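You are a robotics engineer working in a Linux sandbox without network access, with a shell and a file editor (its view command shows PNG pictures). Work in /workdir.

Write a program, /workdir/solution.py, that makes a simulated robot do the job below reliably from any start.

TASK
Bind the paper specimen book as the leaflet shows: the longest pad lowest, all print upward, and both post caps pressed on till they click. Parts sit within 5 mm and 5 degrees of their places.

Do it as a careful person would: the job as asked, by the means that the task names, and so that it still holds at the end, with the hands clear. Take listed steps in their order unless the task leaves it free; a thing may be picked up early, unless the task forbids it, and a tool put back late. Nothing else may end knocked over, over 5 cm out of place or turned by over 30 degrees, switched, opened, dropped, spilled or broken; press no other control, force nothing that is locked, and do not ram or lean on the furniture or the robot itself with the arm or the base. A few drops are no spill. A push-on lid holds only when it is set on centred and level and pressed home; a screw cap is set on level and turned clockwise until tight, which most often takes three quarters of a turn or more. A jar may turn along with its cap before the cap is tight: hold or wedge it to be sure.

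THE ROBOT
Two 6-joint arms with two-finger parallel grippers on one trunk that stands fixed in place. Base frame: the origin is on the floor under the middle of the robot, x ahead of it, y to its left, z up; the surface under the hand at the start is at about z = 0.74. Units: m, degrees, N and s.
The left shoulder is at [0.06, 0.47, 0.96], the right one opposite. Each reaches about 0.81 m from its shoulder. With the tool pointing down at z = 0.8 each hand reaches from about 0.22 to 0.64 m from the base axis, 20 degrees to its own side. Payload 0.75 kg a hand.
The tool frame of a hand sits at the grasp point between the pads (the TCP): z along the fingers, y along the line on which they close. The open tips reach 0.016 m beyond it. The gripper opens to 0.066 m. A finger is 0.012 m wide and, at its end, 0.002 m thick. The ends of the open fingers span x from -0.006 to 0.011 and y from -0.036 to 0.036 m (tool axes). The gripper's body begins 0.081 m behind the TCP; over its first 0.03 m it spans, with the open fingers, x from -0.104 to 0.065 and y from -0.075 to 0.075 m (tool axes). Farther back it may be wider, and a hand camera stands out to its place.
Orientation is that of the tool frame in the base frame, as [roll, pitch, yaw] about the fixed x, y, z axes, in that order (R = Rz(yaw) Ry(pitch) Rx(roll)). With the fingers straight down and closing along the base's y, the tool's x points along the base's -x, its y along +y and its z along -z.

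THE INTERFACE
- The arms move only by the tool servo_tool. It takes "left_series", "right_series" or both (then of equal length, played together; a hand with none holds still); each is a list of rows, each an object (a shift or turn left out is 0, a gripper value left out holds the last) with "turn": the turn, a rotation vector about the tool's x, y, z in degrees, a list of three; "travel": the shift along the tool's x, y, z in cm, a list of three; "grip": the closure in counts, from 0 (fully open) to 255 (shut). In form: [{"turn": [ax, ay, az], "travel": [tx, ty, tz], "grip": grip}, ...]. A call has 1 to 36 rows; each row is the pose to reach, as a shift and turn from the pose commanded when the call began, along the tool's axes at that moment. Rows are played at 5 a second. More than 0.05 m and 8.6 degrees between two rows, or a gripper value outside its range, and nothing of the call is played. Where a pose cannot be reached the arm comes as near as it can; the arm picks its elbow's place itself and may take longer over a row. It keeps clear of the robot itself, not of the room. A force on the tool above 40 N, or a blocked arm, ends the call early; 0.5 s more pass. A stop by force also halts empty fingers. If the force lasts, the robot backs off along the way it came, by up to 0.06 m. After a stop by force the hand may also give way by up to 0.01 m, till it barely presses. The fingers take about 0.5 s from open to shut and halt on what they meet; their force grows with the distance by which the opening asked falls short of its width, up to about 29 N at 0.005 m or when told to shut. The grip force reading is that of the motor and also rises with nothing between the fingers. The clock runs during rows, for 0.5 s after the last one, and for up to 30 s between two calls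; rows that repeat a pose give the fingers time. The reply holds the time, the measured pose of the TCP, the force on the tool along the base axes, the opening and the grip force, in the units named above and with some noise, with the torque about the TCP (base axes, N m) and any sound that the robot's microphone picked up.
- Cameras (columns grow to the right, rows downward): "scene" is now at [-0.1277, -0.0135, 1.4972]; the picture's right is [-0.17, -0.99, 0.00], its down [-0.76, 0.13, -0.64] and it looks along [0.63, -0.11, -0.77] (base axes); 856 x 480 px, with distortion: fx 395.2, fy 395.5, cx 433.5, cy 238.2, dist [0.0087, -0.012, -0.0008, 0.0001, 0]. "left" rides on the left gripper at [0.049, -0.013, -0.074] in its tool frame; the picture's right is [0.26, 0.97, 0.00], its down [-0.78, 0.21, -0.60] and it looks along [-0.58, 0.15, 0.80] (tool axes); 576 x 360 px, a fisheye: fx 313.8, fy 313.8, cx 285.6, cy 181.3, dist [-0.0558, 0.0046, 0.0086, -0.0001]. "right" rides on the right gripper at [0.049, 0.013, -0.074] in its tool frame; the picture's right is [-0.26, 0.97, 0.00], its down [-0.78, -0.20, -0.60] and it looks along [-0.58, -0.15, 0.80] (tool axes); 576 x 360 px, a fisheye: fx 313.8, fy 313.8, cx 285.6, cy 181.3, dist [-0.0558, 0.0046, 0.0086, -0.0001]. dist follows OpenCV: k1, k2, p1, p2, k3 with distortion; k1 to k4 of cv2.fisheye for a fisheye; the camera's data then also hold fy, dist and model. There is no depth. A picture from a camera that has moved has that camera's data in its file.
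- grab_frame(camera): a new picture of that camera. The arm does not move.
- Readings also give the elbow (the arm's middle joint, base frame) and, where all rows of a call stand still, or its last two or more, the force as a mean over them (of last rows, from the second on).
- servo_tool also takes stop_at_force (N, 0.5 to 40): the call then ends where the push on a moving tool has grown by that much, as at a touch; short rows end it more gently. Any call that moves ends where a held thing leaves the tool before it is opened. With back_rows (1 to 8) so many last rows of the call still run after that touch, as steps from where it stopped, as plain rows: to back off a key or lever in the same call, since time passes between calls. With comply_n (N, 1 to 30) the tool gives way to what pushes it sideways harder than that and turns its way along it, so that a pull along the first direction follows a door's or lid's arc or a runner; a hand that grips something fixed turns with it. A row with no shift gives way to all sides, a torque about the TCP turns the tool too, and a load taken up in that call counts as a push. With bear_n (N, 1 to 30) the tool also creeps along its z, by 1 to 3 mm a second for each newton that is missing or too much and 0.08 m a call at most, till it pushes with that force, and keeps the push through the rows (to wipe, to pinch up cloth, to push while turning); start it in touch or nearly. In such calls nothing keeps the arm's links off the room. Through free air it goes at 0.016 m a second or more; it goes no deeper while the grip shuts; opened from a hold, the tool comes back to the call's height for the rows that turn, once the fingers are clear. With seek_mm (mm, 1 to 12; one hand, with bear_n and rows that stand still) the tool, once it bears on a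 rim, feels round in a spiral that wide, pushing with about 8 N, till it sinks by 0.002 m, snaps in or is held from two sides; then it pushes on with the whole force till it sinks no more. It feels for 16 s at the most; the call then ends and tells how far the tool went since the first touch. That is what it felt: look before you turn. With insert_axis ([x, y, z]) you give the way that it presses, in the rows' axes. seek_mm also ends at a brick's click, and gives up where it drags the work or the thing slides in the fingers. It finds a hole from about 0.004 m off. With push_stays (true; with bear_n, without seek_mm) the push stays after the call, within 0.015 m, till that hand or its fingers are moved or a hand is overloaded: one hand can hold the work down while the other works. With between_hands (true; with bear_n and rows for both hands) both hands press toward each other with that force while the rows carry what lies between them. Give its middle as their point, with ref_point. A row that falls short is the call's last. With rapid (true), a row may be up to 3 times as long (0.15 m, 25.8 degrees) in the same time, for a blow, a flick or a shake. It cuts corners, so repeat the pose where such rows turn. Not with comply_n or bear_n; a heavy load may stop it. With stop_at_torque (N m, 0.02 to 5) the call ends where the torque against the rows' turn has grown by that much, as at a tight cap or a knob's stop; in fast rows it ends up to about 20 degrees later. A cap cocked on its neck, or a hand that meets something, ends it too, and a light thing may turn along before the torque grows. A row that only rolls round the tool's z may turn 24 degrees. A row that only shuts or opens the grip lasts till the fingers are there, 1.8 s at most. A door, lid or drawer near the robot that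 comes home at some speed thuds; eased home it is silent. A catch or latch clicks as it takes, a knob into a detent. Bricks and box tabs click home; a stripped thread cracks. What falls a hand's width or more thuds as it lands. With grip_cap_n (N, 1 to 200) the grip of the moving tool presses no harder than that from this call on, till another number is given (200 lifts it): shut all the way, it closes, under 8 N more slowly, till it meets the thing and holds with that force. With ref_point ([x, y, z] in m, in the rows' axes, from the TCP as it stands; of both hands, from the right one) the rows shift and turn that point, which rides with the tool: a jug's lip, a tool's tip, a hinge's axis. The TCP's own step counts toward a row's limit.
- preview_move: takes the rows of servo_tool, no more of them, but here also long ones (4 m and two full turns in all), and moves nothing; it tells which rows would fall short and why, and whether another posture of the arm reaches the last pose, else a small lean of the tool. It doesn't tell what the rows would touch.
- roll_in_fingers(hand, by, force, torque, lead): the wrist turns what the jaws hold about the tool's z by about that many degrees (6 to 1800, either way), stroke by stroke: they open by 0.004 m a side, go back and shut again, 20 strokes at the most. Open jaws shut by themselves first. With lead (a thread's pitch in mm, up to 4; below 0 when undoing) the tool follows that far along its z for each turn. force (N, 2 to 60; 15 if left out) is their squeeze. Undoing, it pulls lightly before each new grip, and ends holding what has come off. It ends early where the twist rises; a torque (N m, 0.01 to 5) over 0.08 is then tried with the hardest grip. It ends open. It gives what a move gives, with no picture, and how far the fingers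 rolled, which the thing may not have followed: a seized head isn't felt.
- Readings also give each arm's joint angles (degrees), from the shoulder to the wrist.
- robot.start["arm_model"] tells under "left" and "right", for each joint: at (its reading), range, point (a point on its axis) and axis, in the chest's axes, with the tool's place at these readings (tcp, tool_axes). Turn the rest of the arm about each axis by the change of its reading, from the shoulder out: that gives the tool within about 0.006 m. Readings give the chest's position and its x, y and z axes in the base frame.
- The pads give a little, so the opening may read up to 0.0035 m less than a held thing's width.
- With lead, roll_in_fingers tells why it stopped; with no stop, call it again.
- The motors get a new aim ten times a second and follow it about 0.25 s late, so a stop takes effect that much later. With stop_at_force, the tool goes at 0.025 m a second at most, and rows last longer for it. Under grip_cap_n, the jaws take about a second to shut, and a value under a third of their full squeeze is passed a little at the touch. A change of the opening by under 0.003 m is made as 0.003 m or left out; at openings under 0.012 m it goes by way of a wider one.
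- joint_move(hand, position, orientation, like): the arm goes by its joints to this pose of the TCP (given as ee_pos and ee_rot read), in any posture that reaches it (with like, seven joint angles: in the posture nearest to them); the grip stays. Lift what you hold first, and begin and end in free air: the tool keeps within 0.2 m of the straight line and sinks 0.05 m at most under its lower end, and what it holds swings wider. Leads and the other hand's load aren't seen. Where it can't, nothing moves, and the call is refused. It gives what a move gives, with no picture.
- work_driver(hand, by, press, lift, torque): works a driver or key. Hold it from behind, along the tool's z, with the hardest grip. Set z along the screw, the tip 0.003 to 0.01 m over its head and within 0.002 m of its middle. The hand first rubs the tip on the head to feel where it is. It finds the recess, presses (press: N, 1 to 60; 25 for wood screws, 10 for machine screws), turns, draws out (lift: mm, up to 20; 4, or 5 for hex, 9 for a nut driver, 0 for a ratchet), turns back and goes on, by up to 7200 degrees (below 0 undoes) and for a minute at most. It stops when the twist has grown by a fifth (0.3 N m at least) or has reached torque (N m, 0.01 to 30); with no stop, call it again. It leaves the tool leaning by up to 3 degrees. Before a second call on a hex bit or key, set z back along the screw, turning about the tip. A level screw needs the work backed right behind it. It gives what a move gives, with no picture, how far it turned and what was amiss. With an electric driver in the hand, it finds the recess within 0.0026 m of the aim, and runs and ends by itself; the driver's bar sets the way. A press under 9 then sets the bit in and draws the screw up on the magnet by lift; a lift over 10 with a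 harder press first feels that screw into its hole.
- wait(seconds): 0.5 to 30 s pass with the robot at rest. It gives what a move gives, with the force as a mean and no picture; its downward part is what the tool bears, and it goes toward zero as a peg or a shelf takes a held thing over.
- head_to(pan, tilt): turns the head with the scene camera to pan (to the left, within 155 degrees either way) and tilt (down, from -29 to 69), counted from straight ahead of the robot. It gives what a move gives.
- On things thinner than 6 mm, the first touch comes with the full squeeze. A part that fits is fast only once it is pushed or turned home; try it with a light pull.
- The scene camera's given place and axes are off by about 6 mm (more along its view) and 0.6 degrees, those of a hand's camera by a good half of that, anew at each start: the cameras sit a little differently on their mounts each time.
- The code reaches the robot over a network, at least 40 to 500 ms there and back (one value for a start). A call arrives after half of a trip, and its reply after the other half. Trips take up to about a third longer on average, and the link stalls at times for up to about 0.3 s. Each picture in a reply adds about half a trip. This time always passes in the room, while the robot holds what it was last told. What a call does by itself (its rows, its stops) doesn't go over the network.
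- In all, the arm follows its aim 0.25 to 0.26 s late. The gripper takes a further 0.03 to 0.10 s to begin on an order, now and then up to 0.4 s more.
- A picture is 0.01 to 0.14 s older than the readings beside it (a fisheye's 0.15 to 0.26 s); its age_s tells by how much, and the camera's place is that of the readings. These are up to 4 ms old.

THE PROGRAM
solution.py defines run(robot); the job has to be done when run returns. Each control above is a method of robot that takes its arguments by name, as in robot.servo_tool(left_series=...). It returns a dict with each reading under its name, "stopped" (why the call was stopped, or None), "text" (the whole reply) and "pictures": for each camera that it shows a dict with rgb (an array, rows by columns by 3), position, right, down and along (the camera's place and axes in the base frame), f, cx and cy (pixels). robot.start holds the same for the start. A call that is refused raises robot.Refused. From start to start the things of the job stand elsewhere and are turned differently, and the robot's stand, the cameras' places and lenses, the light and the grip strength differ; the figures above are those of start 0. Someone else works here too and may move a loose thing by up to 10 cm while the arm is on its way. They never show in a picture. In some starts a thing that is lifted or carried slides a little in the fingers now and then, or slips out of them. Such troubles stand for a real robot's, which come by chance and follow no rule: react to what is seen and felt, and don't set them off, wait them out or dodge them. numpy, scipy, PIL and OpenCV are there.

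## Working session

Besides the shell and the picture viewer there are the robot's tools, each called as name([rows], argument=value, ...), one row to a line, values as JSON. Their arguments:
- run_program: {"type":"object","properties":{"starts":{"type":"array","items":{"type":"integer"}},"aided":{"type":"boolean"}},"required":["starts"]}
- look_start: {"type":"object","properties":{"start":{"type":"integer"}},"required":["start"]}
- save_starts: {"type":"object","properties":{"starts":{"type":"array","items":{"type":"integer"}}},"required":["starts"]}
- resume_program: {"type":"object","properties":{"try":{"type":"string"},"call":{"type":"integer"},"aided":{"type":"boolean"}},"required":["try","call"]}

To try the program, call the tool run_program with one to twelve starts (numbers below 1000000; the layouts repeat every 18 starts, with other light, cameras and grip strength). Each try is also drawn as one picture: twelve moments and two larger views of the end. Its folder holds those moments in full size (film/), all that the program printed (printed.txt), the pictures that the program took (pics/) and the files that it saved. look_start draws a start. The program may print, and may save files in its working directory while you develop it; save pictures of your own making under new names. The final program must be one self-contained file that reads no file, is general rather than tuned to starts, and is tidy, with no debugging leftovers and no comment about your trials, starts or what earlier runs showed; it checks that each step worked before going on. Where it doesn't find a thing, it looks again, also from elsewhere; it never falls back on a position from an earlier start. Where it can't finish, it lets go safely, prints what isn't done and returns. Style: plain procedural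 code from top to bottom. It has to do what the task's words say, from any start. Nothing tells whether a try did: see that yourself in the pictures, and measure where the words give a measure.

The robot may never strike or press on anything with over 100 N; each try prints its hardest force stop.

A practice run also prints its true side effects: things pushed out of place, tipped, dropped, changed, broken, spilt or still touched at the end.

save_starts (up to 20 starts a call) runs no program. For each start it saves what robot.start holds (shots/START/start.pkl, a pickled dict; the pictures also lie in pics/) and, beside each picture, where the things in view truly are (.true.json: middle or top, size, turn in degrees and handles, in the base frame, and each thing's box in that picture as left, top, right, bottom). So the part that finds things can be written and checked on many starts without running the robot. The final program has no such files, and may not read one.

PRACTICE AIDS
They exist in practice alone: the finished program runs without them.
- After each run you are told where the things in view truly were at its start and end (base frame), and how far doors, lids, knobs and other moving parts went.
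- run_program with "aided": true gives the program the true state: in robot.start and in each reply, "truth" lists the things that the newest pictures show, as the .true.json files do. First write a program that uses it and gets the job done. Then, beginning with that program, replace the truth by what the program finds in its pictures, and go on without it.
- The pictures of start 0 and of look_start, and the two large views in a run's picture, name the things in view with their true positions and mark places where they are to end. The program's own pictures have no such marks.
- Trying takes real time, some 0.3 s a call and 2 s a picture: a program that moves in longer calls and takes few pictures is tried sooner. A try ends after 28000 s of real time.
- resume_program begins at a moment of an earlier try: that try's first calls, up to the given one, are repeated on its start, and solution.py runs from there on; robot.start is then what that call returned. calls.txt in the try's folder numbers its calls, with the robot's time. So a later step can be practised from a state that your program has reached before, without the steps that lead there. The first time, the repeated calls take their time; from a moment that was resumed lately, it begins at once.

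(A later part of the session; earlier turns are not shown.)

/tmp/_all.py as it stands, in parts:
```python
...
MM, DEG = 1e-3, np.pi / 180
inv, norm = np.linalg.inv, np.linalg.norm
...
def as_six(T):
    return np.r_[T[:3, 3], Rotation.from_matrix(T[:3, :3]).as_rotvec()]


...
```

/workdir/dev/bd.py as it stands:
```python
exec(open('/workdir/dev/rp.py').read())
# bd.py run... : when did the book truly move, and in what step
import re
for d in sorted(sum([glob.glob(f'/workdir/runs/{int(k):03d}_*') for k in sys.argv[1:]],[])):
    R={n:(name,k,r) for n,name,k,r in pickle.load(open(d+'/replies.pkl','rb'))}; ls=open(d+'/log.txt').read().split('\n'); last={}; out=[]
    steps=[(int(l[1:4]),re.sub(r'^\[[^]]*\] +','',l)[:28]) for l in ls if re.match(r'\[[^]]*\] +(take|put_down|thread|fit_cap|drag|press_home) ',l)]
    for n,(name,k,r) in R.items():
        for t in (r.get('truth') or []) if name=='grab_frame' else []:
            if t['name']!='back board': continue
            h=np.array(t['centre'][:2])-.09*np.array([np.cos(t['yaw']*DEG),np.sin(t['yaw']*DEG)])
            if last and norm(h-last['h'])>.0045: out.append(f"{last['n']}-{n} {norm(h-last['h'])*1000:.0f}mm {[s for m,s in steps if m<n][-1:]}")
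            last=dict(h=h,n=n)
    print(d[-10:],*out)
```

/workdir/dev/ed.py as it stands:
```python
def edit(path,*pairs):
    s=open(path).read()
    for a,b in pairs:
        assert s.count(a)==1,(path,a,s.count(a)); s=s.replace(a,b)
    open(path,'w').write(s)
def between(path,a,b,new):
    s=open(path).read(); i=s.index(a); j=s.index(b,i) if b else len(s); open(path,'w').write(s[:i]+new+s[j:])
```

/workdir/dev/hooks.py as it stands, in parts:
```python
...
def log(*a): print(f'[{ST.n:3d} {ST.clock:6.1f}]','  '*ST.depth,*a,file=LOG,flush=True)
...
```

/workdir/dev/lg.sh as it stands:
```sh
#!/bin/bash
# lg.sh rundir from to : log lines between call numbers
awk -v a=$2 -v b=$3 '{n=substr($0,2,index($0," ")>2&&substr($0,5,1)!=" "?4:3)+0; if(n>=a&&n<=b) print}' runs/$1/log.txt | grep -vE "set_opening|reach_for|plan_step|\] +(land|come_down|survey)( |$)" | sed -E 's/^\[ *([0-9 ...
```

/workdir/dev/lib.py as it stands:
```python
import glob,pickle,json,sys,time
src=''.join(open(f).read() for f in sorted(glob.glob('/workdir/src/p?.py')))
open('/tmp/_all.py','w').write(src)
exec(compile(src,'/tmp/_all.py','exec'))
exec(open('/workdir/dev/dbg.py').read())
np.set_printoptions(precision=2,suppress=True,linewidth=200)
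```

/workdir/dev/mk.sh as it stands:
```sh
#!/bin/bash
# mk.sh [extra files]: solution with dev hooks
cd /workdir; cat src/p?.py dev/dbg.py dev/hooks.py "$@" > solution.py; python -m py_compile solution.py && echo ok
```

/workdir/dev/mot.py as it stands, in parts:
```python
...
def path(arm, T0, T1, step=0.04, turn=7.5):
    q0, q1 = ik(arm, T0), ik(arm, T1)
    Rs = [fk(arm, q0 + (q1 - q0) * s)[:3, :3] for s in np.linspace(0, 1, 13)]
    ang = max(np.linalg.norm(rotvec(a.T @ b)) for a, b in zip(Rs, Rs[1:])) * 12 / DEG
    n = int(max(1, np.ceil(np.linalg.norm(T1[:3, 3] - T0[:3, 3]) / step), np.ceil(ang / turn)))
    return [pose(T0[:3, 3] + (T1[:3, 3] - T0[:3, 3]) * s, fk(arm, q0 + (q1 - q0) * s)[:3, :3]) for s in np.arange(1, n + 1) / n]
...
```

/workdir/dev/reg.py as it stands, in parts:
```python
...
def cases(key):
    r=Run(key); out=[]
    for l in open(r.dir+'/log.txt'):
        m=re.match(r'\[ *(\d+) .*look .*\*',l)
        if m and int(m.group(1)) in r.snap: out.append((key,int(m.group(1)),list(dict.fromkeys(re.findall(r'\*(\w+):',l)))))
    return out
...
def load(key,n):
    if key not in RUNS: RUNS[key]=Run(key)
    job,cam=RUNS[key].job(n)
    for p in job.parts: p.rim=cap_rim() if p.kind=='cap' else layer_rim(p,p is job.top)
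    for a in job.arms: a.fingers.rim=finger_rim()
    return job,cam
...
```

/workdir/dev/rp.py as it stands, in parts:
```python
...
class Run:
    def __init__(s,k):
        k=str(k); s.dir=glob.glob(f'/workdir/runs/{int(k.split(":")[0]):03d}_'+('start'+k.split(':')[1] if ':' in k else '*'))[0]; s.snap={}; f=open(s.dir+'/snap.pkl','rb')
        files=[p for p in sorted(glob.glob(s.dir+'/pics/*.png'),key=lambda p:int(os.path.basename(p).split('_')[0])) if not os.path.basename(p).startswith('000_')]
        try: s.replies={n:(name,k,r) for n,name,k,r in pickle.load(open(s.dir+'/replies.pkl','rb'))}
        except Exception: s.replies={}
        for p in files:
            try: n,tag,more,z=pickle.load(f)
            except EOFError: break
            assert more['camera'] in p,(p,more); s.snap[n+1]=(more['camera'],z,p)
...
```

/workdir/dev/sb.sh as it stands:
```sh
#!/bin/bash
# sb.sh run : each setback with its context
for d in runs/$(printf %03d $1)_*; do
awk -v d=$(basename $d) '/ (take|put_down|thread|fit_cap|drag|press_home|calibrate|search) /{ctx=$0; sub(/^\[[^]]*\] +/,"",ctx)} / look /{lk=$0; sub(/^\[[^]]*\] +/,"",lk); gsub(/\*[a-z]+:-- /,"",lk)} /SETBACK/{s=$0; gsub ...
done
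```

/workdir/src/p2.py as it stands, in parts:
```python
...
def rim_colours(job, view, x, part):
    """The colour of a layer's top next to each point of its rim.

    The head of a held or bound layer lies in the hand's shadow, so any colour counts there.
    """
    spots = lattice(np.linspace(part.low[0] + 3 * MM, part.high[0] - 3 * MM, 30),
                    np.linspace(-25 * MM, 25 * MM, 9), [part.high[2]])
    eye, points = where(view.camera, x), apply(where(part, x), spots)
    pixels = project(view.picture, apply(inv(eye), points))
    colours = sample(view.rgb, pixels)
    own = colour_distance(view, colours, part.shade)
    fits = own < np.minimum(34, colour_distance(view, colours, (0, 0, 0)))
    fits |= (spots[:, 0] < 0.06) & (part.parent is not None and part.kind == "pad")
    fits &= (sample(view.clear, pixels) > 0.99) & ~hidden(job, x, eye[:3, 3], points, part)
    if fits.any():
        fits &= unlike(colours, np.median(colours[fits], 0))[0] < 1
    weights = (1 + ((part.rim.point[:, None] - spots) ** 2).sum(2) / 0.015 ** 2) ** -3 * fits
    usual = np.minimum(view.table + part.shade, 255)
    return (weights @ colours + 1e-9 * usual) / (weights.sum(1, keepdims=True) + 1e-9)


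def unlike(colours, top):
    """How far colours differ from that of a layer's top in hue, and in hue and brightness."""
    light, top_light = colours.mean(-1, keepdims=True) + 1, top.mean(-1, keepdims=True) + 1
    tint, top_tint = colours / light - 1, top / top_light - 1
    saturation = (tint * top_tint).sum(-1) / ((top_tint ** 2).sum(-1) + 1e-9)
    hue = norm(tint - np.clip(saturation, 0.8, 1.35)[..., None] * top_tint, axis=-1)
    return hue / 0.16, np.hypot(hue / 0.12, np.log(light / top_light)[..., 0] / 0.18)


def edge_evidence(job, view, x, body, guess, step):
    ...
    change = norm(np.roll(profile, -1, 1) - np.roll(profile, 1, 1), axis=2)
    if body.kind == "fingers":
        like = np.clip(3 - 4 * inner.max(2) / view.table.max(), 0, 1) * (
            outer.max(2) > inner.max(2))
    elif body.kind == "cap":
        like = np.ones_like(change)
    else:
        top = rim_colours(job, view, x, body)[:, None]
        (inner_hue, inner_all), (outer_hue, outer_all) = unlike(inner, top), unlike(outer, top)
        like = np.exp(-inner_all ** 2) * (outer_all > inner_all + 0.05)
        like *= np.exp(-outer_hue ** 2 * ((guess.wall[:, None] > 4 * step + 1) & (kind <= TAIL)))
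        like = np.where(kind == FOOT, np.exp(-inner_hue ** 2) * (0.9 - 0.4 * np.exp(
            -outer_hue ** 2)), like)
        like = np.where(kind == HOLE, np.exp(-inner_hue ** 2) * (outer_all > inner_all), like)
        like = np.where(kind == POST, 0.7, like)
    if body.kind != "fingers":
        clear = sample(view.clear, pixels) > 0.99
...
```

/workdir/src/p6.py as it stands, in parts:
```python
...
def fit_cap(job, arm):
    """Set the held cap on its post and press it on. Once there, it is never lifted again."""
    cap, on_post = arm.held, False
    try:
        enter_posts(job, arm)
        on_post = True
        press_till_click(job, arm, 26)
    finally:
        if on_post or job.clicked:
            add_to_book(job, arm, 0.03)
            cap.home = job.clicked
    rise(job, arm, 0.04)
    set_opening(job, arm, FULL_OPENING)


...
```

run_program(starts=[41,43,46,21,54,16], aided=true)

```text
start 41: the program ran to its end; ended at 980 s after 444 calls; force stops 0; side effects: none; picture: runs/022_start41/film.png
truly, at the start (base frame, m): back board middle [0.535, -0.193, 0.775], turned 102.0 degrees; green paper pad middle [0.338, -0.432, 0.744], turned -116.0 degrees; pink paper pad middle [0.399, 0.039, 0.744], turned -93.0 degrees; blue paper pad middle [0.551, -0.537, 0.744], turned -71.0 degrees; yellow paper pad middle [0.524, 0.064, 0.744], turned 157.0 degrees; orange paper pad middle [0.272, 0.001, 0.744], turned -35.0 degrees; white paper pad middle [0.431, -0.181, 0.744], turned -92.0 degrees; front cover middle [0.256, -0.206, 0.753], turned -97.0 degrees; spine bar middle [0.341, -0.274, 0.744], turned 104.0 degrees; post cap middle [0.318, -0.227, 0.746], turned -111.0 degrees; post cap middle [0.328, -0.164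, 0.746], turned -18.0 degrees
truly, at the end (base frame, m): back board middle [0.525, -0.196, 0.775], turned 97.0 degrees; green paper pad middle [0.525, -0.198, 0.748], turned 98.0 degrees; pink paper pad middle [0.527, -0.207, 0.756], turned 98.0 degrees; blue paper pad middle [0.528, -0.217, 0.764], turned 98.0 degrees; yellow paper pad middle [0.529, -0.227, 0.772], turned 97.0 degrees; orange paper pad middle [0.531, -0.236, 0.78], turned 98.0 degrees; white paper pad middle [0.533, -0.245, 0.788], turned 96.0 degrees; front cover middle [0.534, -0.255, 0.793], turned 96.0 degrees; spine bar middle [0.537, -0.285, 0.799], turned 96.0 degrees; post cap middle [0.554, -0.283, 0.81], turned -46.0 degrees; post cap middle [0.52, -0.288, 0.81], turned 57.0 degrees; orange tier card middle [0.376, 0.805, 0.793], turned -90.0 degrees; yellow tier card middle [0.328, 0.805, 0.781], turned -90.0 degrees; red tier card middle [0.424, 0.805, 0.804], turned -90.0 degrees; header card middle [0.472, 0.805, 0.818], turned -90.0 degrees; grooved card holder middle [0.4, 0.805, 0.753], turned -90.0 degrees
Setback: the orange pad is not where it was
Setback: the orange pad lies the other way round
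Setback: the spine bar is not where it was
The book is bound.

start 43: the program ran to its end; ended at 988 s after 422 calls; force stops 0; side effects: none; picture: runs/022_start43/film.png
truly, at the start (base frame, m): back board middle [0.488, 0.106, 0.775], turned -86.0 degrees; green paper pad middle [0.336, -0.174, 0.744], turned -89.0 degrees; pink paper pad middle [0.485, 0.328, 0.744], turned 82.0 degrees; blue paper pad middle [0.43, -0.256, 0.744], turned -90.0 degrees; yellow paper pad middle [0.597, 0.258, 0.744], turned -83.0 degrees; orange paper pad middle [0.335, 0.361, 0.744], turned -50.0 degrees; white paper pad middle [0.46, -0.075, 0.744], turned -23.0 degrees; front cover middle [0.326, 0.143, 0.753], turned -113.0 degrees; spine bar middle [0.331, -0.011, 0.744], turned -110.0 degrees; post cap middle [0.575, 0.125, 0.746], turned 91.0 degrees; post cap middle [0.425, 0.132, 0.746], turned -29.0 degrees; specimen book leaflet middle [0.76, 0.0, 0.873], turned -90.0 degrees
truly, at the end (base frame, m): back board middle [0.48, 0.111, 0.775], turned -83.0 degrees; green paper pad middle [0.481, 0.113, 0.748], turned -83.0 degrees; pink paper pad middle [0.479, 0.122, 0.756], turned -83.0 degrees; blue paper pad middle [0.478, 0.132, 0.764], turned -84.0 degrees; yellow paper pad middle [0.476, 0.141, 0.772], turned -84.0 degrees; orange paper pad middle [0.476, 0.15, 0.78], turned -83.0 degrees; white paper pad middle [0.475, 0.16, 0.788], turned -83.0 degrees; front cover middle [0.473, 0.17, 0.793], turned -83.0 degrees; spine bar middle [0.47, 0.2, 0.799], turned 97.0 degrees; post cap middle [0.487, 0.202, 0.81], turned -121.0 degrees; post cap middle [0.453, 0.198, 0.81], turned 56.0 degrees
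Setback: the left arm was stopped: stopped in row 6 (left hand): the held thing left the tool; the commanded pose is now the measured one
The book is bound.

start 46: the program ran to its end; ended at 884 s after 437 calls; force stops 0; side effects: none; picture: runs/022_start46/film.png
truly, at the start (base frame, m): back board middle [0.444, 0.148, 0.775], turned -94.0 degrees; green paper pad middle [0.33, -0.041, 0.744], turned -92.0 degrees; pink paper pad middle [0.484, 0.368, 0.744], turned -87.0 degrees; blue paper pad middle [0.549, -0.095, 0.744], turned -107.0 degrees; yellow paper pad middle [0.599, 0.32, 0.744], turned -88.0 degrees; orange paper pad middle [0.403, 0.402, 0.744], turned -85.0 degrees; white paper pad middle [0.432, -0.071, 0.744], turned -101.0 degrees; front cover middle [0.355, 0.156, 0.753], turned -96.0 degrees; spine bar middle [0.33, 0.267, 0.744], turned 170.0 degrees; post cap middle [0.57, 0.104, 0.746], turned -73.0 degrees; post cap middle [0.528, 0.069, 0.746], turned -67.0 degrees; specimen book leaflet middle [0.779, 0.117, 0.873], turned -79.0 degrees
truly, at the end (base frame, m): back board middle [0.438, 0.152, 0.775], turned -90.0 degrees; green paper pad middle [0.438, 0.154, 0.748], turned -90.0 degrees; pink paper pad middle [0.438, 0.164, 0.756], turned -90.0 degrees; blue paper pad middle [0.438, 0.173, 0.764], turned -90.0 degrees; yellow paper pad middle [0.438, 0.183, 0.772], turned -90.0 degrees; orange paper pad middle [0.438, 0.192, 0.78], turned -90.0 degrees; white paper pad middle [0.439, 0.201, 0.788], turned -90.0 degrees; front cover middle [0.439, 0.211, 0.793], turned -89.0 degrees; spine bar middle [0.439, 0.242, 0.799], turned 89.0 degrees; post cap middle [0.455, 0.242, 0.81], turned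 96.0 degrees; post cap middle [0.421, 0.242, 0.81], turned -14.0 degrees
Setback: the left arm was stopped: stopped in row 6 (left hand): the held thing left the tool; the commanded pose is now the measured one
The book is bound.

start 21: the program ran to its end; ended at 806 s after 372 calls; force stops 0; side effects: none; picture: runs/022_start21/film.png
truly, at the start (base frame, m): back board middle [0.484, 0.207, 0.775], turned -90.0 degrees; green paper pad middle [0.348, -0.09, 0.744], turned -112.0 degrees; pink paper pad middle [0.429, 0.471, 0.744], turned -89.0 degrees; blue paper pad middle [0.469, 0.002, 0.744], turned 100.0 degrees; yellow paper pad middle [0.554, 0.487, 0.744], turned -85.0 degrees; orange paper pad middle [0.325, 0.508, 0.744], turned -55.0 degrees; white paper pad middle [0.334, 0.109, 0.744], turned 93.0 degrees; front cover middle [0.32, 0.28, 0.753], turned -77.0 degrees; spine bar middle [0.529, -0.166, 0.744], turned -157.0 degrees; post cap middle [0.556, 0.232, 0.746], turned 90.0 degrees; post cap middle [0.389, 0.193, 0.746], turned -7.0 degrees
truly, at the end (base frame, m): back board middle [0.478, 0.209, 0.775], turned -87.0 degrees; green paper pad middle [0.478, 0.211, 0.748], turned -87.0 degrees; pink paper pad middle [0.477, 0.22, 0.756], turned -87.0 degrees; blue paper pad middle [0.477, 0.23, 0.764], turned -87.0 degrees; yellow paper pad middle [0.476, 0.239, 0.772], turned -87.0 degrees; orange paper pad middle [0.476, 0.249, 0.78], turned -88.0 degrees; white paper pad middle [0.476, 0.259, 0.788], turned -88.0 degrees; front cover middle [0.475, 0.268, 0.793], turned -87.0 degrees; spine bar middle [0.474, 0.299, 0.799], turned 93.0 degrees; post cap middle [0.491, 0.3, 0.81], turned 5.0 degrees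; post cap middle [0.457, 0.298, 0.81], turned -64.0 degrees; cover rest middle [0.32, 0.28, 0.746], turned -77.0 degrees
The book is bound.

start 54: the program ran to its end; ended at 993 s after 434 calls; force stops 0; side effects: none; picture: runs/022_start54/film.png
truly, at the start (base frame, m): back board middle [0.436, -0.169, 0.775], turned 92.0 degrees; green paper pad middle [0.309, -0.407, 0.744], turned -83.0 degrees; pink paper pad middle [0.423, 0.098, 0.744], turned -119.0 degrees; blue paper pad middle [0.553, -0.182, 0.744], turned -85.0 degrees; yellow paper pad middle [0.541, 0.052, 0.744], turned 86.0 degrees; orange paper pad middle [0.305, 0.114, 0.744], turned -86.0 degrees; white paper pad middle [0.434, -0.365, 0.744], turned -91.0 degrees; front cover middle [0.315, -0.061, 0.753], turned -72.0 degrees; spine bar middle [0.354, -0.234, 0.744], turned -137.0 degrees; post cap middle [0.423, -0.446, 0.746], turned -64.0 degrees; post cap middle [0.567, -0.332, 0.746], turned -6.0 degrees
truly, at the end (base frame, m): back board middle [0.429, -0.178, 0.775], turned 89.0 degrees; green paper pad middle [0.428, -0.18, 0.748], turned 90.0 degrees; pink paper pad middle [0.429, -0.189, 0.756], turned 90.0 degrees; blue paper pad middle [0.429, -0.199, 0.764], turned 89.0 degrees; yellow paper pad middle [0.429, -0.209, 0.772], turned 89.0 degrees; orange paper pad middle [0.429, -0.218, 0.78], turned 89.0 degrees; white paper pad middle [0.429, -0.227, 0.788], turned 89.0 degrees; front cover middle [0.429, -0.237, 0.793], turned 89.0 degrees; spine bar middle [0.428, -0.268, 0.799], turned -91.0 degrees; post cap middle [0.445, -0.268, 0.81], turned 19.0 degrees; post cap middle [0.411, -0.268, 0.81], turned 168.0 degrees; yellow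 tier card middle [0.378, 0.855, 0.781], turned -90.0 degrees; orange tier card middle [0.426, 0.855, 0.793], turned -90.0 degrees; red tier card middle [0.474, 0.855, 0.804], turned -90.0 degrees
The book is bound.

start 16: the program ran to its end; ended at 1058 s after 463 calls; force stops 0; side effects: none; picture: runs/022_start16/film.png
truly, at the start (base frame, m): back board middle [0.577, -0.001, 0.775], turned -163.0 degrees; green paper pad middle [0.393, -0.184, 0.744], turned 84.0 degrees; pink paper pad middle [0.488, 0.174, 0.744], turned -94.0 degrees; blue paper pad middle [0.61, -0.349, 0.744], turned -10.0 degrees; yellow paper pad middle [0.637, 0.178, 0.744], turned -95.0 degrees; orange paper pad middle [0.396, 0.334, 0.744], turned 18.0 degrees; white paper pad middle [0.591, -0.224, 0.744], turned -68.0 degrees; front cover middle [0.403, 0.077, 0.753], turned -99.0 degrees; spine bar middle [0.357, -0.026, 0.744], turned -74.0 degrees; post cap middle [0.489, -0.119, 0.746], turned 139.0 degrees; post cap middle [0.446, -0.005, 0.746], turned 86.0 degrees
truly, at the end (base frame, m): back board middle [0.474, -0.298, 0.775], turned -93.0 degrees; green paper pad middle [0.474, -0.295, 0.748], turned -93.0 degrees; pink paper pad middle [0.474, -0.286, 0.756], turned -94.0 degrees; blue paper pad middle [0.475, -0.276, 0.764], turned -94.0 degrees; yellow paper pad middle [0.475, -0.267, 0.772], turned -94.0 degrees; orange paper pad middle [0.476, -0.258, 0.78], turned -93.0 degrees; white paper pad middle [0.477, -0.248, 0.788], turned -93.0 degrees; front cover middle [0.477, -0.239, 0.793], turned -93.0 degrees; spine bar middle [0.479, -0.208, 0.799], turned -93.0 degrees; post cap middle [0.496, -0.209, 0.81], turned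 -131.0 degrees; post cap middle [0.462, -0.207, 0.81], turned -164.0 degrees
The book is bound.
```

```bash
cd /workdir; export OMP_NUM_THREADS=1 OPENBLAS_NUM_THREADS=1; cp -r src src_r22; cat > dev/caps.py <<'E'
exec(open('/workdir/dev/rp.py').read())
import re
for d in sorted(sum([glob.glob(f'/workdir/runs/{int(k):03d}_*') for k in sys.argv[1:]],[])):
    R={n:(name,k,r) for n,name,k,r in pickle.load(open(d+'/replies.pkl','rb'))}; out=[]; last=-9
    for l in open(d+'/log.txt'):
        m=re.match(r"\[ *(\d+).* \. 5 \(([^)]*)\) F \[(.*)\] op (\S+) push(\d+)",l)
        if m:
            n=int(m.group(1)); r=R[n][2]; side=[a for a in R[n][1] if 'series' in a][0].split('_')[0]; p=np.array([float(v) for v in m.group(2).split(',')[:3]])*1000
            if n>last+1: out.append(f"\n   {'held' if m.group(5)=='26' else 'shut'} g{r[side+'_finger_force']:.0f}"); p0=p
            last=n; out.append(f"{p[2]-740:.1f}/{norm(p[:2]-p0[:2]):.0f}/F{float(m.group(3).split(',')[2]):.0f}{' SNAP' if 'snap' in str(r.get('heard')) else ''}")
    print(d[-11:].replace('start',''),*out)
E
python dev/caps.py 22; python dev/bd.py 22 | cut -c1-250; dev/sb.sh 22 | cut -c1-220
```

```text
022_16 
   held g33 68.9/0/F3 68.4/0/F14 67.7/2/F19 63.0/4/F24 62.7/4/F28 
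   shut g26 77.8/0/F6 77.5/0/F18 76.6/0/F22 SNAP 
   held g33 66.9/0/F5 66.6/0/F14 64.3/1/F20 63.7/1/F25 
   shut g25 77.6/0/F10 77.2/0/F20 76.6/1/F22 SNAP
022_21 
   held g20 68.5/0/F3 67.5/1/F9 62.9/3/F14 62.2/3/F26 
   shut g15 76.2/0/F8 SNAP 
   held g20 66.5/0/F3 65.2/0/F11 62.7/1/F16 62.2/2/F25 
   shut g16 77.3/0/F9 76.1/0/F15 SNAP
022_41 
   held g22 67.9/0/F9 67.2/0/F12 62.6/1/F19 62.0/3/F28 
   shut g16 77.5/0/F9 77.4/0/F17 76.3/0/F24 SNAP 
   held g22 70.2/0/F4 69.3/1/F12 64.2/3/F16 63.7/4/F23 63.1/4/F31 
   shut g17 77.0/0/F13 75.9/1/F15 SNAP
022_43 
   held g34 68.4/0/F1 68.1/0/F12 66.6/0/F21 SNAP 
   held g33 67.3/0/F3 67.2/0/F11 66.8/0/F18 65.2/1/F24 SNAP
022_46 
   held g21 70.3/0/F4 69.3/1/F14 64.4/4/F13 63.6/4/F21 63.2/5/F31 
   shut g15 77.6/0/F11 77.3/1/F19 76.5/1/F25 SNAP 
   held g21 66.9/0/F4 66.3/0/F12 62.9/2/F14 62.5/3/F25 
   shut g15 77.4/0/F12 77.4/0/F15 76.3/1/F22 SNAP
022_54 
   held g21 69.0/0/F3 68.1/1/F10 63.3/3/F15 63.0/4/F23 62.9/4/F25 
   shut g16 77.7/0/F12 77.5/1/F17 76.6/1/F24 SNAP 
   held g21 71.0/0/F3 69.1/1/F10 64.1/2/F12 63.3/4/F24 SNAP
22_start16 28-43 286mm ['put_down right (0.487,-0.203'] 437-447 5mm ['fit_cap right']
22_start21
22_start41
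22_start43
22_start46
22_start54
41 [168] the orange pad is not where it was | take left orange pad ('carry', 0.05, 180, -18) | look finge:9/./././.  err[-29.7  16.2   0. ] yaw-176 ttilt0
41 [176] the orange pad lies the other way round | take right orange pad ('carry', 0.05, 180, -18) | 
41 [376] the spine bar is not where it was | fit_cap right | look *secon:9/./././.  err[-2.1  5.2  1.6] yaw75 ttilt1  err[-2.3  5.3
43 [ 95] row 6 (left hand): the held thing left the tool | thread left | 
46 [ 31] row 6 (left hand): the held thing left the tool | take left green pad ('bind', 0.014, 0, 0) | 
```

```bash
cd /workdir; export OMP_NUM_THREADS=1 OPENBLAS_NUM_THREADS=1; dev/lg.sh 022_start41 358 420 170 | grep -vE "opening|push"; S=3 python dev/dw.py 22:41/376/8
```

```text
359 found back[-1.5 6.3 0.6] yaw0 secon[-6.2 3.5 0. ] yaw15
359 PLAN second cap right ('bind', 0, 60, 0) None
359 view_book right
362 look finge:9/./././. *front:9/./9/./. spine:9/9/9/9/. white:9/9/9/./. orang:-- err[-2.4 5.9 0.4] yaw0 ttilt0
362 take right second cap ('bind', 0, 60, 0)
364 look finge:9/./././. *secon:8/./././. spine:././9/./. green:9/./9/./. pink:9/./././. err[-3.9 3.7 -0. ] yaw15 ttilt0
366 look finge:9/./././. *secon:8/./././. err[-3.7 3.4 -0. ] yaw15 ttilt0
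370 landed [-1.9 -2.3 -2.5] rot [-0.3 1.3 0.2] F [1.0, 1.7, 6.9]
374 fit_cap right
376 match_anew () spine bar
376 look *secon:9/./././. *spine:-- *spine:-- *spine:-- *spine:-- *spine:-- *spine:-- err[-2.1 5.2 1.6] yaw75 ttilt1 err[-2.3 5.3 0.2] yaw0 ttilt0
376 held [ 0.6 -0.1 -3.5 -0.4 -0.8 0.1] in book [11.6 18.2 89. 0.1 0.4 -0. ]
376 SETBACK the spine bar is not where it was
376 recover left
376 recover right
378 put_down right (0.324,-0.161,0.7400,-3)
382 landed [-2.5 -1. -0.4] rot [-0.2 1. 0.5] F [-0.1, -0.6, 1.9]
389 found back[2.1 2.8 0. ] yaw1 secon[-0.7 3.4 -0. ] yaw16
389 PLAN second cap right ('bind', 0, 30, 0) None
389 view_book right
392 look finge:9/./././. *front:9/./9/./. spine:9/9/9/9/. white:9/9/9/./. yello:-- orang:-- err[-2.1 5.6 -0.1] yaw0 ttilt0
392 take right second cap ('bind', 0, 30, 0)
394 look finge:9/./././. *secon:8/./././. white:././9/./. green:9/./9/./. pink:8/./9/./. err[-3. 3.9 -0. ] yaw16 ttilt0
396 look finge:9/./././. *secon:9/./././. err[-3. 3.4 -0. ] yaw15 ttilt0
400 . 6 (0.322,-0.162,0.7396,-154) F [-3.8, -4.0, 10.7] op 0.0657 
400 landed [-0.4 -0.9 -3.3] rot [ 0.3 0.7 -0.5] F [-3.8, -4.0, 10.7]
403 fit_cap right
405 look *secon:9/./././. *spine:6/6/./5/. err[-2.3 5.6 1.4] yaw45 ttilt0 err[-1.7 6.2 -0.3] yaw1 ttilt0
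405 held [-0.4 -0. -3.8 0.1 -0.5 -0.8] in book [ 9.4 19.5 90.4 -0. 0.1 -0.5]
407 look *secon:9/./././. spine:4/9/././. err[-2.1 5.1 0.7] yaw44 ttilt0
407 held [-0.4 -0. -3.8 0.1 -0.5 -0.8] in book [ 1.5 15.3 74.7 -0.3 -0.4 0.1]
417 landed [-1.2 -0.4 -3.6] rot [-0.8 -0.1 -0.1] F [-6.0, -3.0, -2.2]
418 look *secon:9/./././. spine:-- err[-2. 5.2 1.6] yaw44 ttilt1
418 held [-0.4 -0. -3.8 0.1 -0.6 -0.8] in book [-0.1 18.6 66.5 0.9 -0.2 0.1]
22:41/376/8 spine bar [0.38, 0.0, nan, nan, 0.5, nan, nan] asked [13, 21, 4, 0, 8, 0, 0] maha 1.4 top [[157.0, 103.0, 102.0], [160.0, 114.0, 114.0]] table [146. 161. 161.]
```

View /workdir/v.png

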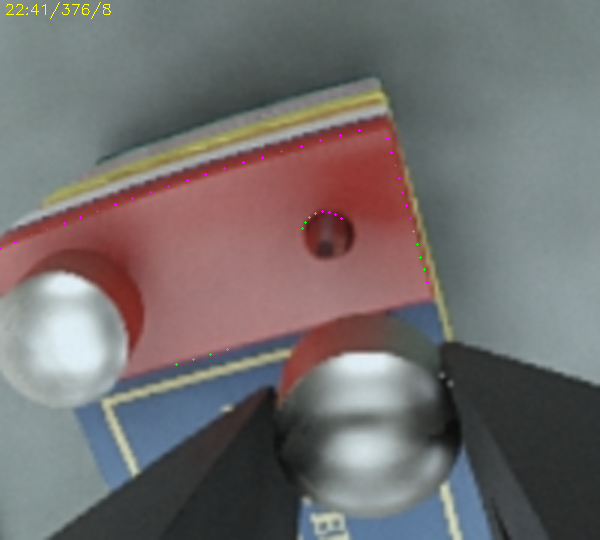

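```bash
cd /workdir; for d in runs/01[789]_* runs/022_*; do echo -n "$(basename $d | sed s/start//) "; grep -E "look \*(first|secon).*\*spine" $d/log.txt | sed -E 's/^\[ *([0-9]+).*\*spine:([^ ]*).*/\1:\2/' | tr '\n' ' '; echo; done | column -c 200
```

```text
bash: column: command not found
```

```bash
cd /workdir; for d in runs/01[789]_* runs/022_*; do echo -n "| $(basename $d | sed s/start//) "; grep -E "look \*(first|secon).*\*spine" $d/log.txt | sed -E 's/^\[ *([0-9]+).*\*spine:([^ ]*).*/\1:\2/' | tr '\n' ' '; done | fold -w 200
```

```text
| 017_10 335:9/9/9/9/. 391:9/9/./9/. | 017_11 375:9/9/9/9/. 421:9/9/./9/. | 017_12 318:8/9/9/9/. 360:9/9/./9/. | 017_14 335:9/9/9/9/. 375:9/9/./9/. | 017_15 354:8/7/9/9/. 405:9/9/9/9/. | 017_16 395:9/
9/8/9/. 424:5/9/9/9/. | 017_17 500:9/9/9/9/. 555:9/9/./9/. | 017_2 473:9/9/9/9/. 546:9/6/9/9/. | 017_4 365:8/7/9/9/. 397:9/5/./9/. | 017_5 | 017_7 336:9/9/9/9/. 370:9/9/./9/. | 017_8 | 018_19 424:9/9/
9/9/. 475:9/9/./9/. | 018_20 469:9/9/9/9/. 521:9/8/9/9/. | 018_21 283:8/8/9/9/. 324:9/9/9/9/. | 018_22 375:9/5/9/9/. 401:9/8/./9/. | 018_23 363:9/9/9/9/. 397:9/9/./9/. | 018_24 322:9/9/9/9/. 349:9/9/.
/9/. | 018_26 453:9/8/9/9/. 479:9/9/9/9/. | 018_27 315:9/9/9/9/. 366:9/9/9/9/. | 018_29 311:9/6/9/9/. 345:9/7/9/9/. | 018_31 378:9/9/9/9/. 396:9/9/9/9/. 443:9/9/./9/. | 018_35 397:9/9/9/9/. 447:9/9/9/
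9/. | 018_54 733:9/9/9/9/. 776:9/5/./9/. | 019_38 472:9/9/9/9/. 532:9/2/./9/. | 019_39 289:9/9/9/8/. 318:9/8/9/9/. | 019_41 307:8/9/6/9/. 364:5/9/./5/. | 019_43 359:9/9/9/9/. 388:./8/././. | 019_44 29
1:9/0/9/9/. 320:8/9/./9/. | 019_46 | 019_48 312:9/9/9/9/. 338:9/9/./9/. | 019_50 356:9/9/9/9/. 402:9/9/9/9/. | 019_51 338:9/9/9/9/. 405:9/9/./9/. | 019_52 375:9/9/9/9/. 427:9/8/9/9/. | 019_53 430:9/9/
9/9/. 486:9/8/9/9/. | 019_72 337:7/6/7/9/. 387:9/5/5/9/. | 022_16 377:9/9/9/9/. 433:9/9/9/9/. | 022_21 290:9/3/9/9/. 338:9/9/./9/. | 022_41 324:7/8/9/9/. 376:-- 405:6/6/./5/. | 022_43 374:9/9/9/9/. 40
8:9/9/9/9/. | 022_46 327:9/7/9/9/. 405:9/9/9/9/. | 022_54 366:9/9/9/9/. 419:9/8/./9/. 
```

```bash
cd /workdir; export OMP_NUM_THREADS=1 OPENBLAS_NUM_THREADS=1; cat > dev/bar.py <<'E'
exec(open('/workdir/dev/reg.py').read().split("if __name__")[0])
if __name__=='__main__':
    keys=[f"{int(d[-3:].lstrip('_')if 0 else os.path.basename(d)[:3])}:{d.split('start')[1]}" for k in sys.argv[2:] for d in sorted(glob.glob(f'/workdir/runs/{int(k):03d}_*'))]
    C=[c for k in keys for c in cases(k) if 'spine' in c[2]]
    with mp.Pool(2) as P: R=[o for r in P.map(one,C,4) for o in r if o[2]=='spine bar']
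    try: old=pickle.load(open('/tmp/bar_ref.pkl','rb'))
    except Exception: old={}
    pickle.dump({r[:3]:r for r in R},open('/tmp/bar_new.pkl','wb'))
    for key,n,name,held,bound,s,rel,tr in R:
        o=old.get((key,n,name)); d=norm(as_six(inv(o[6])@rel)[:3])/MM if o else 0
        low=lambda s:s=='--' or any(c.isdigit() and int(c)<6 for c in s)
        if low(s) or d>0.5 or (o and low(o[5])): print(key,n,'held'*held,'bound'*bound,s,'was',o and o[5],'moved %.1f'%d)
    for i in range(6 if sys.argv[1]=='p' else 0):
        t=[r[7][i] for r in R if r[7]]; print('perturb',i,'right',sum(s!='--' and e<1.5 for _,s,e in t),'none',sum(s=='--' for _,s,e in t),'WRONG',sum(s!='--' and e>=1.5 for _,s,e in t))
    print(len(R))
E
time python dev/bar.py p 18 19 22; cp /tmp/bar_new.pkl /tmp/bar_ref.pkl
```

```text
18:22 375  bound 9/5/9/9/. was None moved 0.0
18:23 297   -- was None moved 0.0
18:26 479  bound -- was None moved 0.0
18:54 776  bound 9/5/./9/. was None moved 0.0
19:38 532  bound 9/2/./9/. was None moved 0.0
19:41 270   9/5/9/9/. was None moved 0.0
19:41 272   9/9/2/9/. was None moved 0.0
19:41 364  bound 5/9/./5/. was None moved 0.0
19:43 388  bound -- was None moved 0.0
19:44 291  bound 9/0/9/9/. was None moved 0.0
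19:72 285   5/7/5/8/. was None moved 0.0
19:72 311 held  ./9/3/8/. was None moved 0.0
19:72 316 held  ./9/3/9/. was None moved 0.0
19:72 387  bound 9/5/5/9/. was None moved 0.0
22:21 290  bound 9/3/9/9/. was None moved 0.0
22:41 286   8/9/3/9/. was None moved 0.0
22:41 376  bound -- was None moved 0.0
22:41 405  bound 6/6/./5/. was None moved 0.0
perturb 0 right 179 none 0 WRONG 0
perturb 1 right 179 none 0 WRONG 0
perturb 2 right 99 none 80 WRONG 0
perturb 3 right 142 none 37 WRONG 0
perturb 4 right 179 none 0 WRONG 0
perturb 5 right 94 none 85 WRONG 0
271
real	1m7.615s
user	2m4.730s
sys	0m3.599s
```

```bash
cd /workdir; export OMP_NUM_THREADS=1 OPENBLAS_NUM_THREADS=1; cat > /tmp/e.py <<'E'
exec(open('/workdir/dev/ed.py').read())
P=lambda i:f'/workdir/src/p{i}.py'
edit(P(2),('fits &= unlike(colours, np.median(colours[fits], 0))[0] < 1','fits &= unlike(part, colours, np.median(colours[fits], 0))[0] < 1'),
('''def unlike(colours, top):
    """How far colours differ from that of a layer's top in hue, and in hue and brightness."""
''','''def unlike(part, colours, top):
    """How far colours differ from that of a layer's top in hue, and in hue and brightness.

    Glare may wash out some of the glossy bar, so that its saturation counts for less.
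    """
    gloss = 2 if part.kind == "bar" else 1
'''),
('np.clip(saturation, 0.8, 1.35)','np.clip(saturation, 0.8, 1.35 * gloss)'),
('np.log(light / top_light)[..., 0] / 0.18)','np.log(light / top_light)[..., 0] / 0.18)'),
('(inner_hue, inner_all), (outer_hue, outer_all) = unlike(inner, top), unlike(outer, top)','inner_hue, inner_all = unlike(body, inner, top)\n        outer_hue, outer_all = unlike(body, outer, top)'))
E
python /tmp/e.py; python dev/bar.py p 18 19 22
```

```text
18:19 365 held  ./9/9/9/. was ./9/9/9/. moved 0.5
18:22 375  bound 9/5/9/9/. was 9/5/9/9/. moved 0.0
18:23 297   -- was -- moved 0.0
18:26 479  bound -- was -- moved 0.0
18:29 311  bound 9/5/9/9/. was 9/6/9/9/. moved 0.0
18:29 345  bound 9/5/9/9/. was 9/7/9/9/. moved 0.1
18:54 776  bound 9/8/./9/. was 9/5/./9/. moved 0.1
19:38 472  bound 9/9/9/9/. was 9/9/9/9/. moved 0.6
19:38 532  bound 9/9/./9/. was 9/2/./9/. moved 0.4
19:41 270   9/5/9/9/. was 9/5/9/9/. moved 0.0
19:41 272   9/9/9/9/. was 9/9/2/9/. moved 0.1
19:41 288  bound 9/9/9/9/. was 8/8/9/9/. moved 0.9
19:41 364  bound 9/9/./9/. was 5/9/./5/. moved 0.4
19:43 388  bound -- was -- moved 0.0
19:44 291  bound 9/0/9/9/. was 9/0/9/9/. moved 0.1
19:52 427  bound 9/7/./9/. was 9/8/9/9/. moved 0.7
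19:72 285   9/9/9/9/. was 5/7/5/8/. moved 0.3
19:72 311 held  ./9/3/8/. was ./9/3/8/. moved 0.0
19:72 316 held  ./9/3/9/. was ./9/3/9/. moved 0.0
19:72 387  bound 9/5/5/9/. was 9/5/5/9/. moved 0.0
22:21 290  bound 9/3/9/9/. was 9/3/9/9/. moved 0.0
22:41 286   8/9/9/9/. was 8/9/3/9/. moved 0.2
22:41 306  bound 9/9/9/9/. was 9/7/9/9/. moved 0.6
22:41 376  bound 9/9/./9/. was -- moved 1.3
22:41 405  bound 9/9/./9/. was 6/6/./5/. moved 0.8
perturb 0 right 180 none 0 WRONG 0
perturb 1 right 180 none 0 WRONG 0
perturb 2 right 101 none 79 WRONG 0
perturb 3 right 143 none 37 WRONG 0
perturb 4 right 180 none 0 WRONG 0
perturb 5 right 93 none 87 WRONG 0
271
```

```bash
cd /workdir; sed -i 's/press_till_click(job, arm, 26)/press_till_click(job, arm, 22)/' src/p6.py; sed -i "s/=='26'/=='22'/" dev/caps.py; dev/mk.sh
```

```text
ok
```

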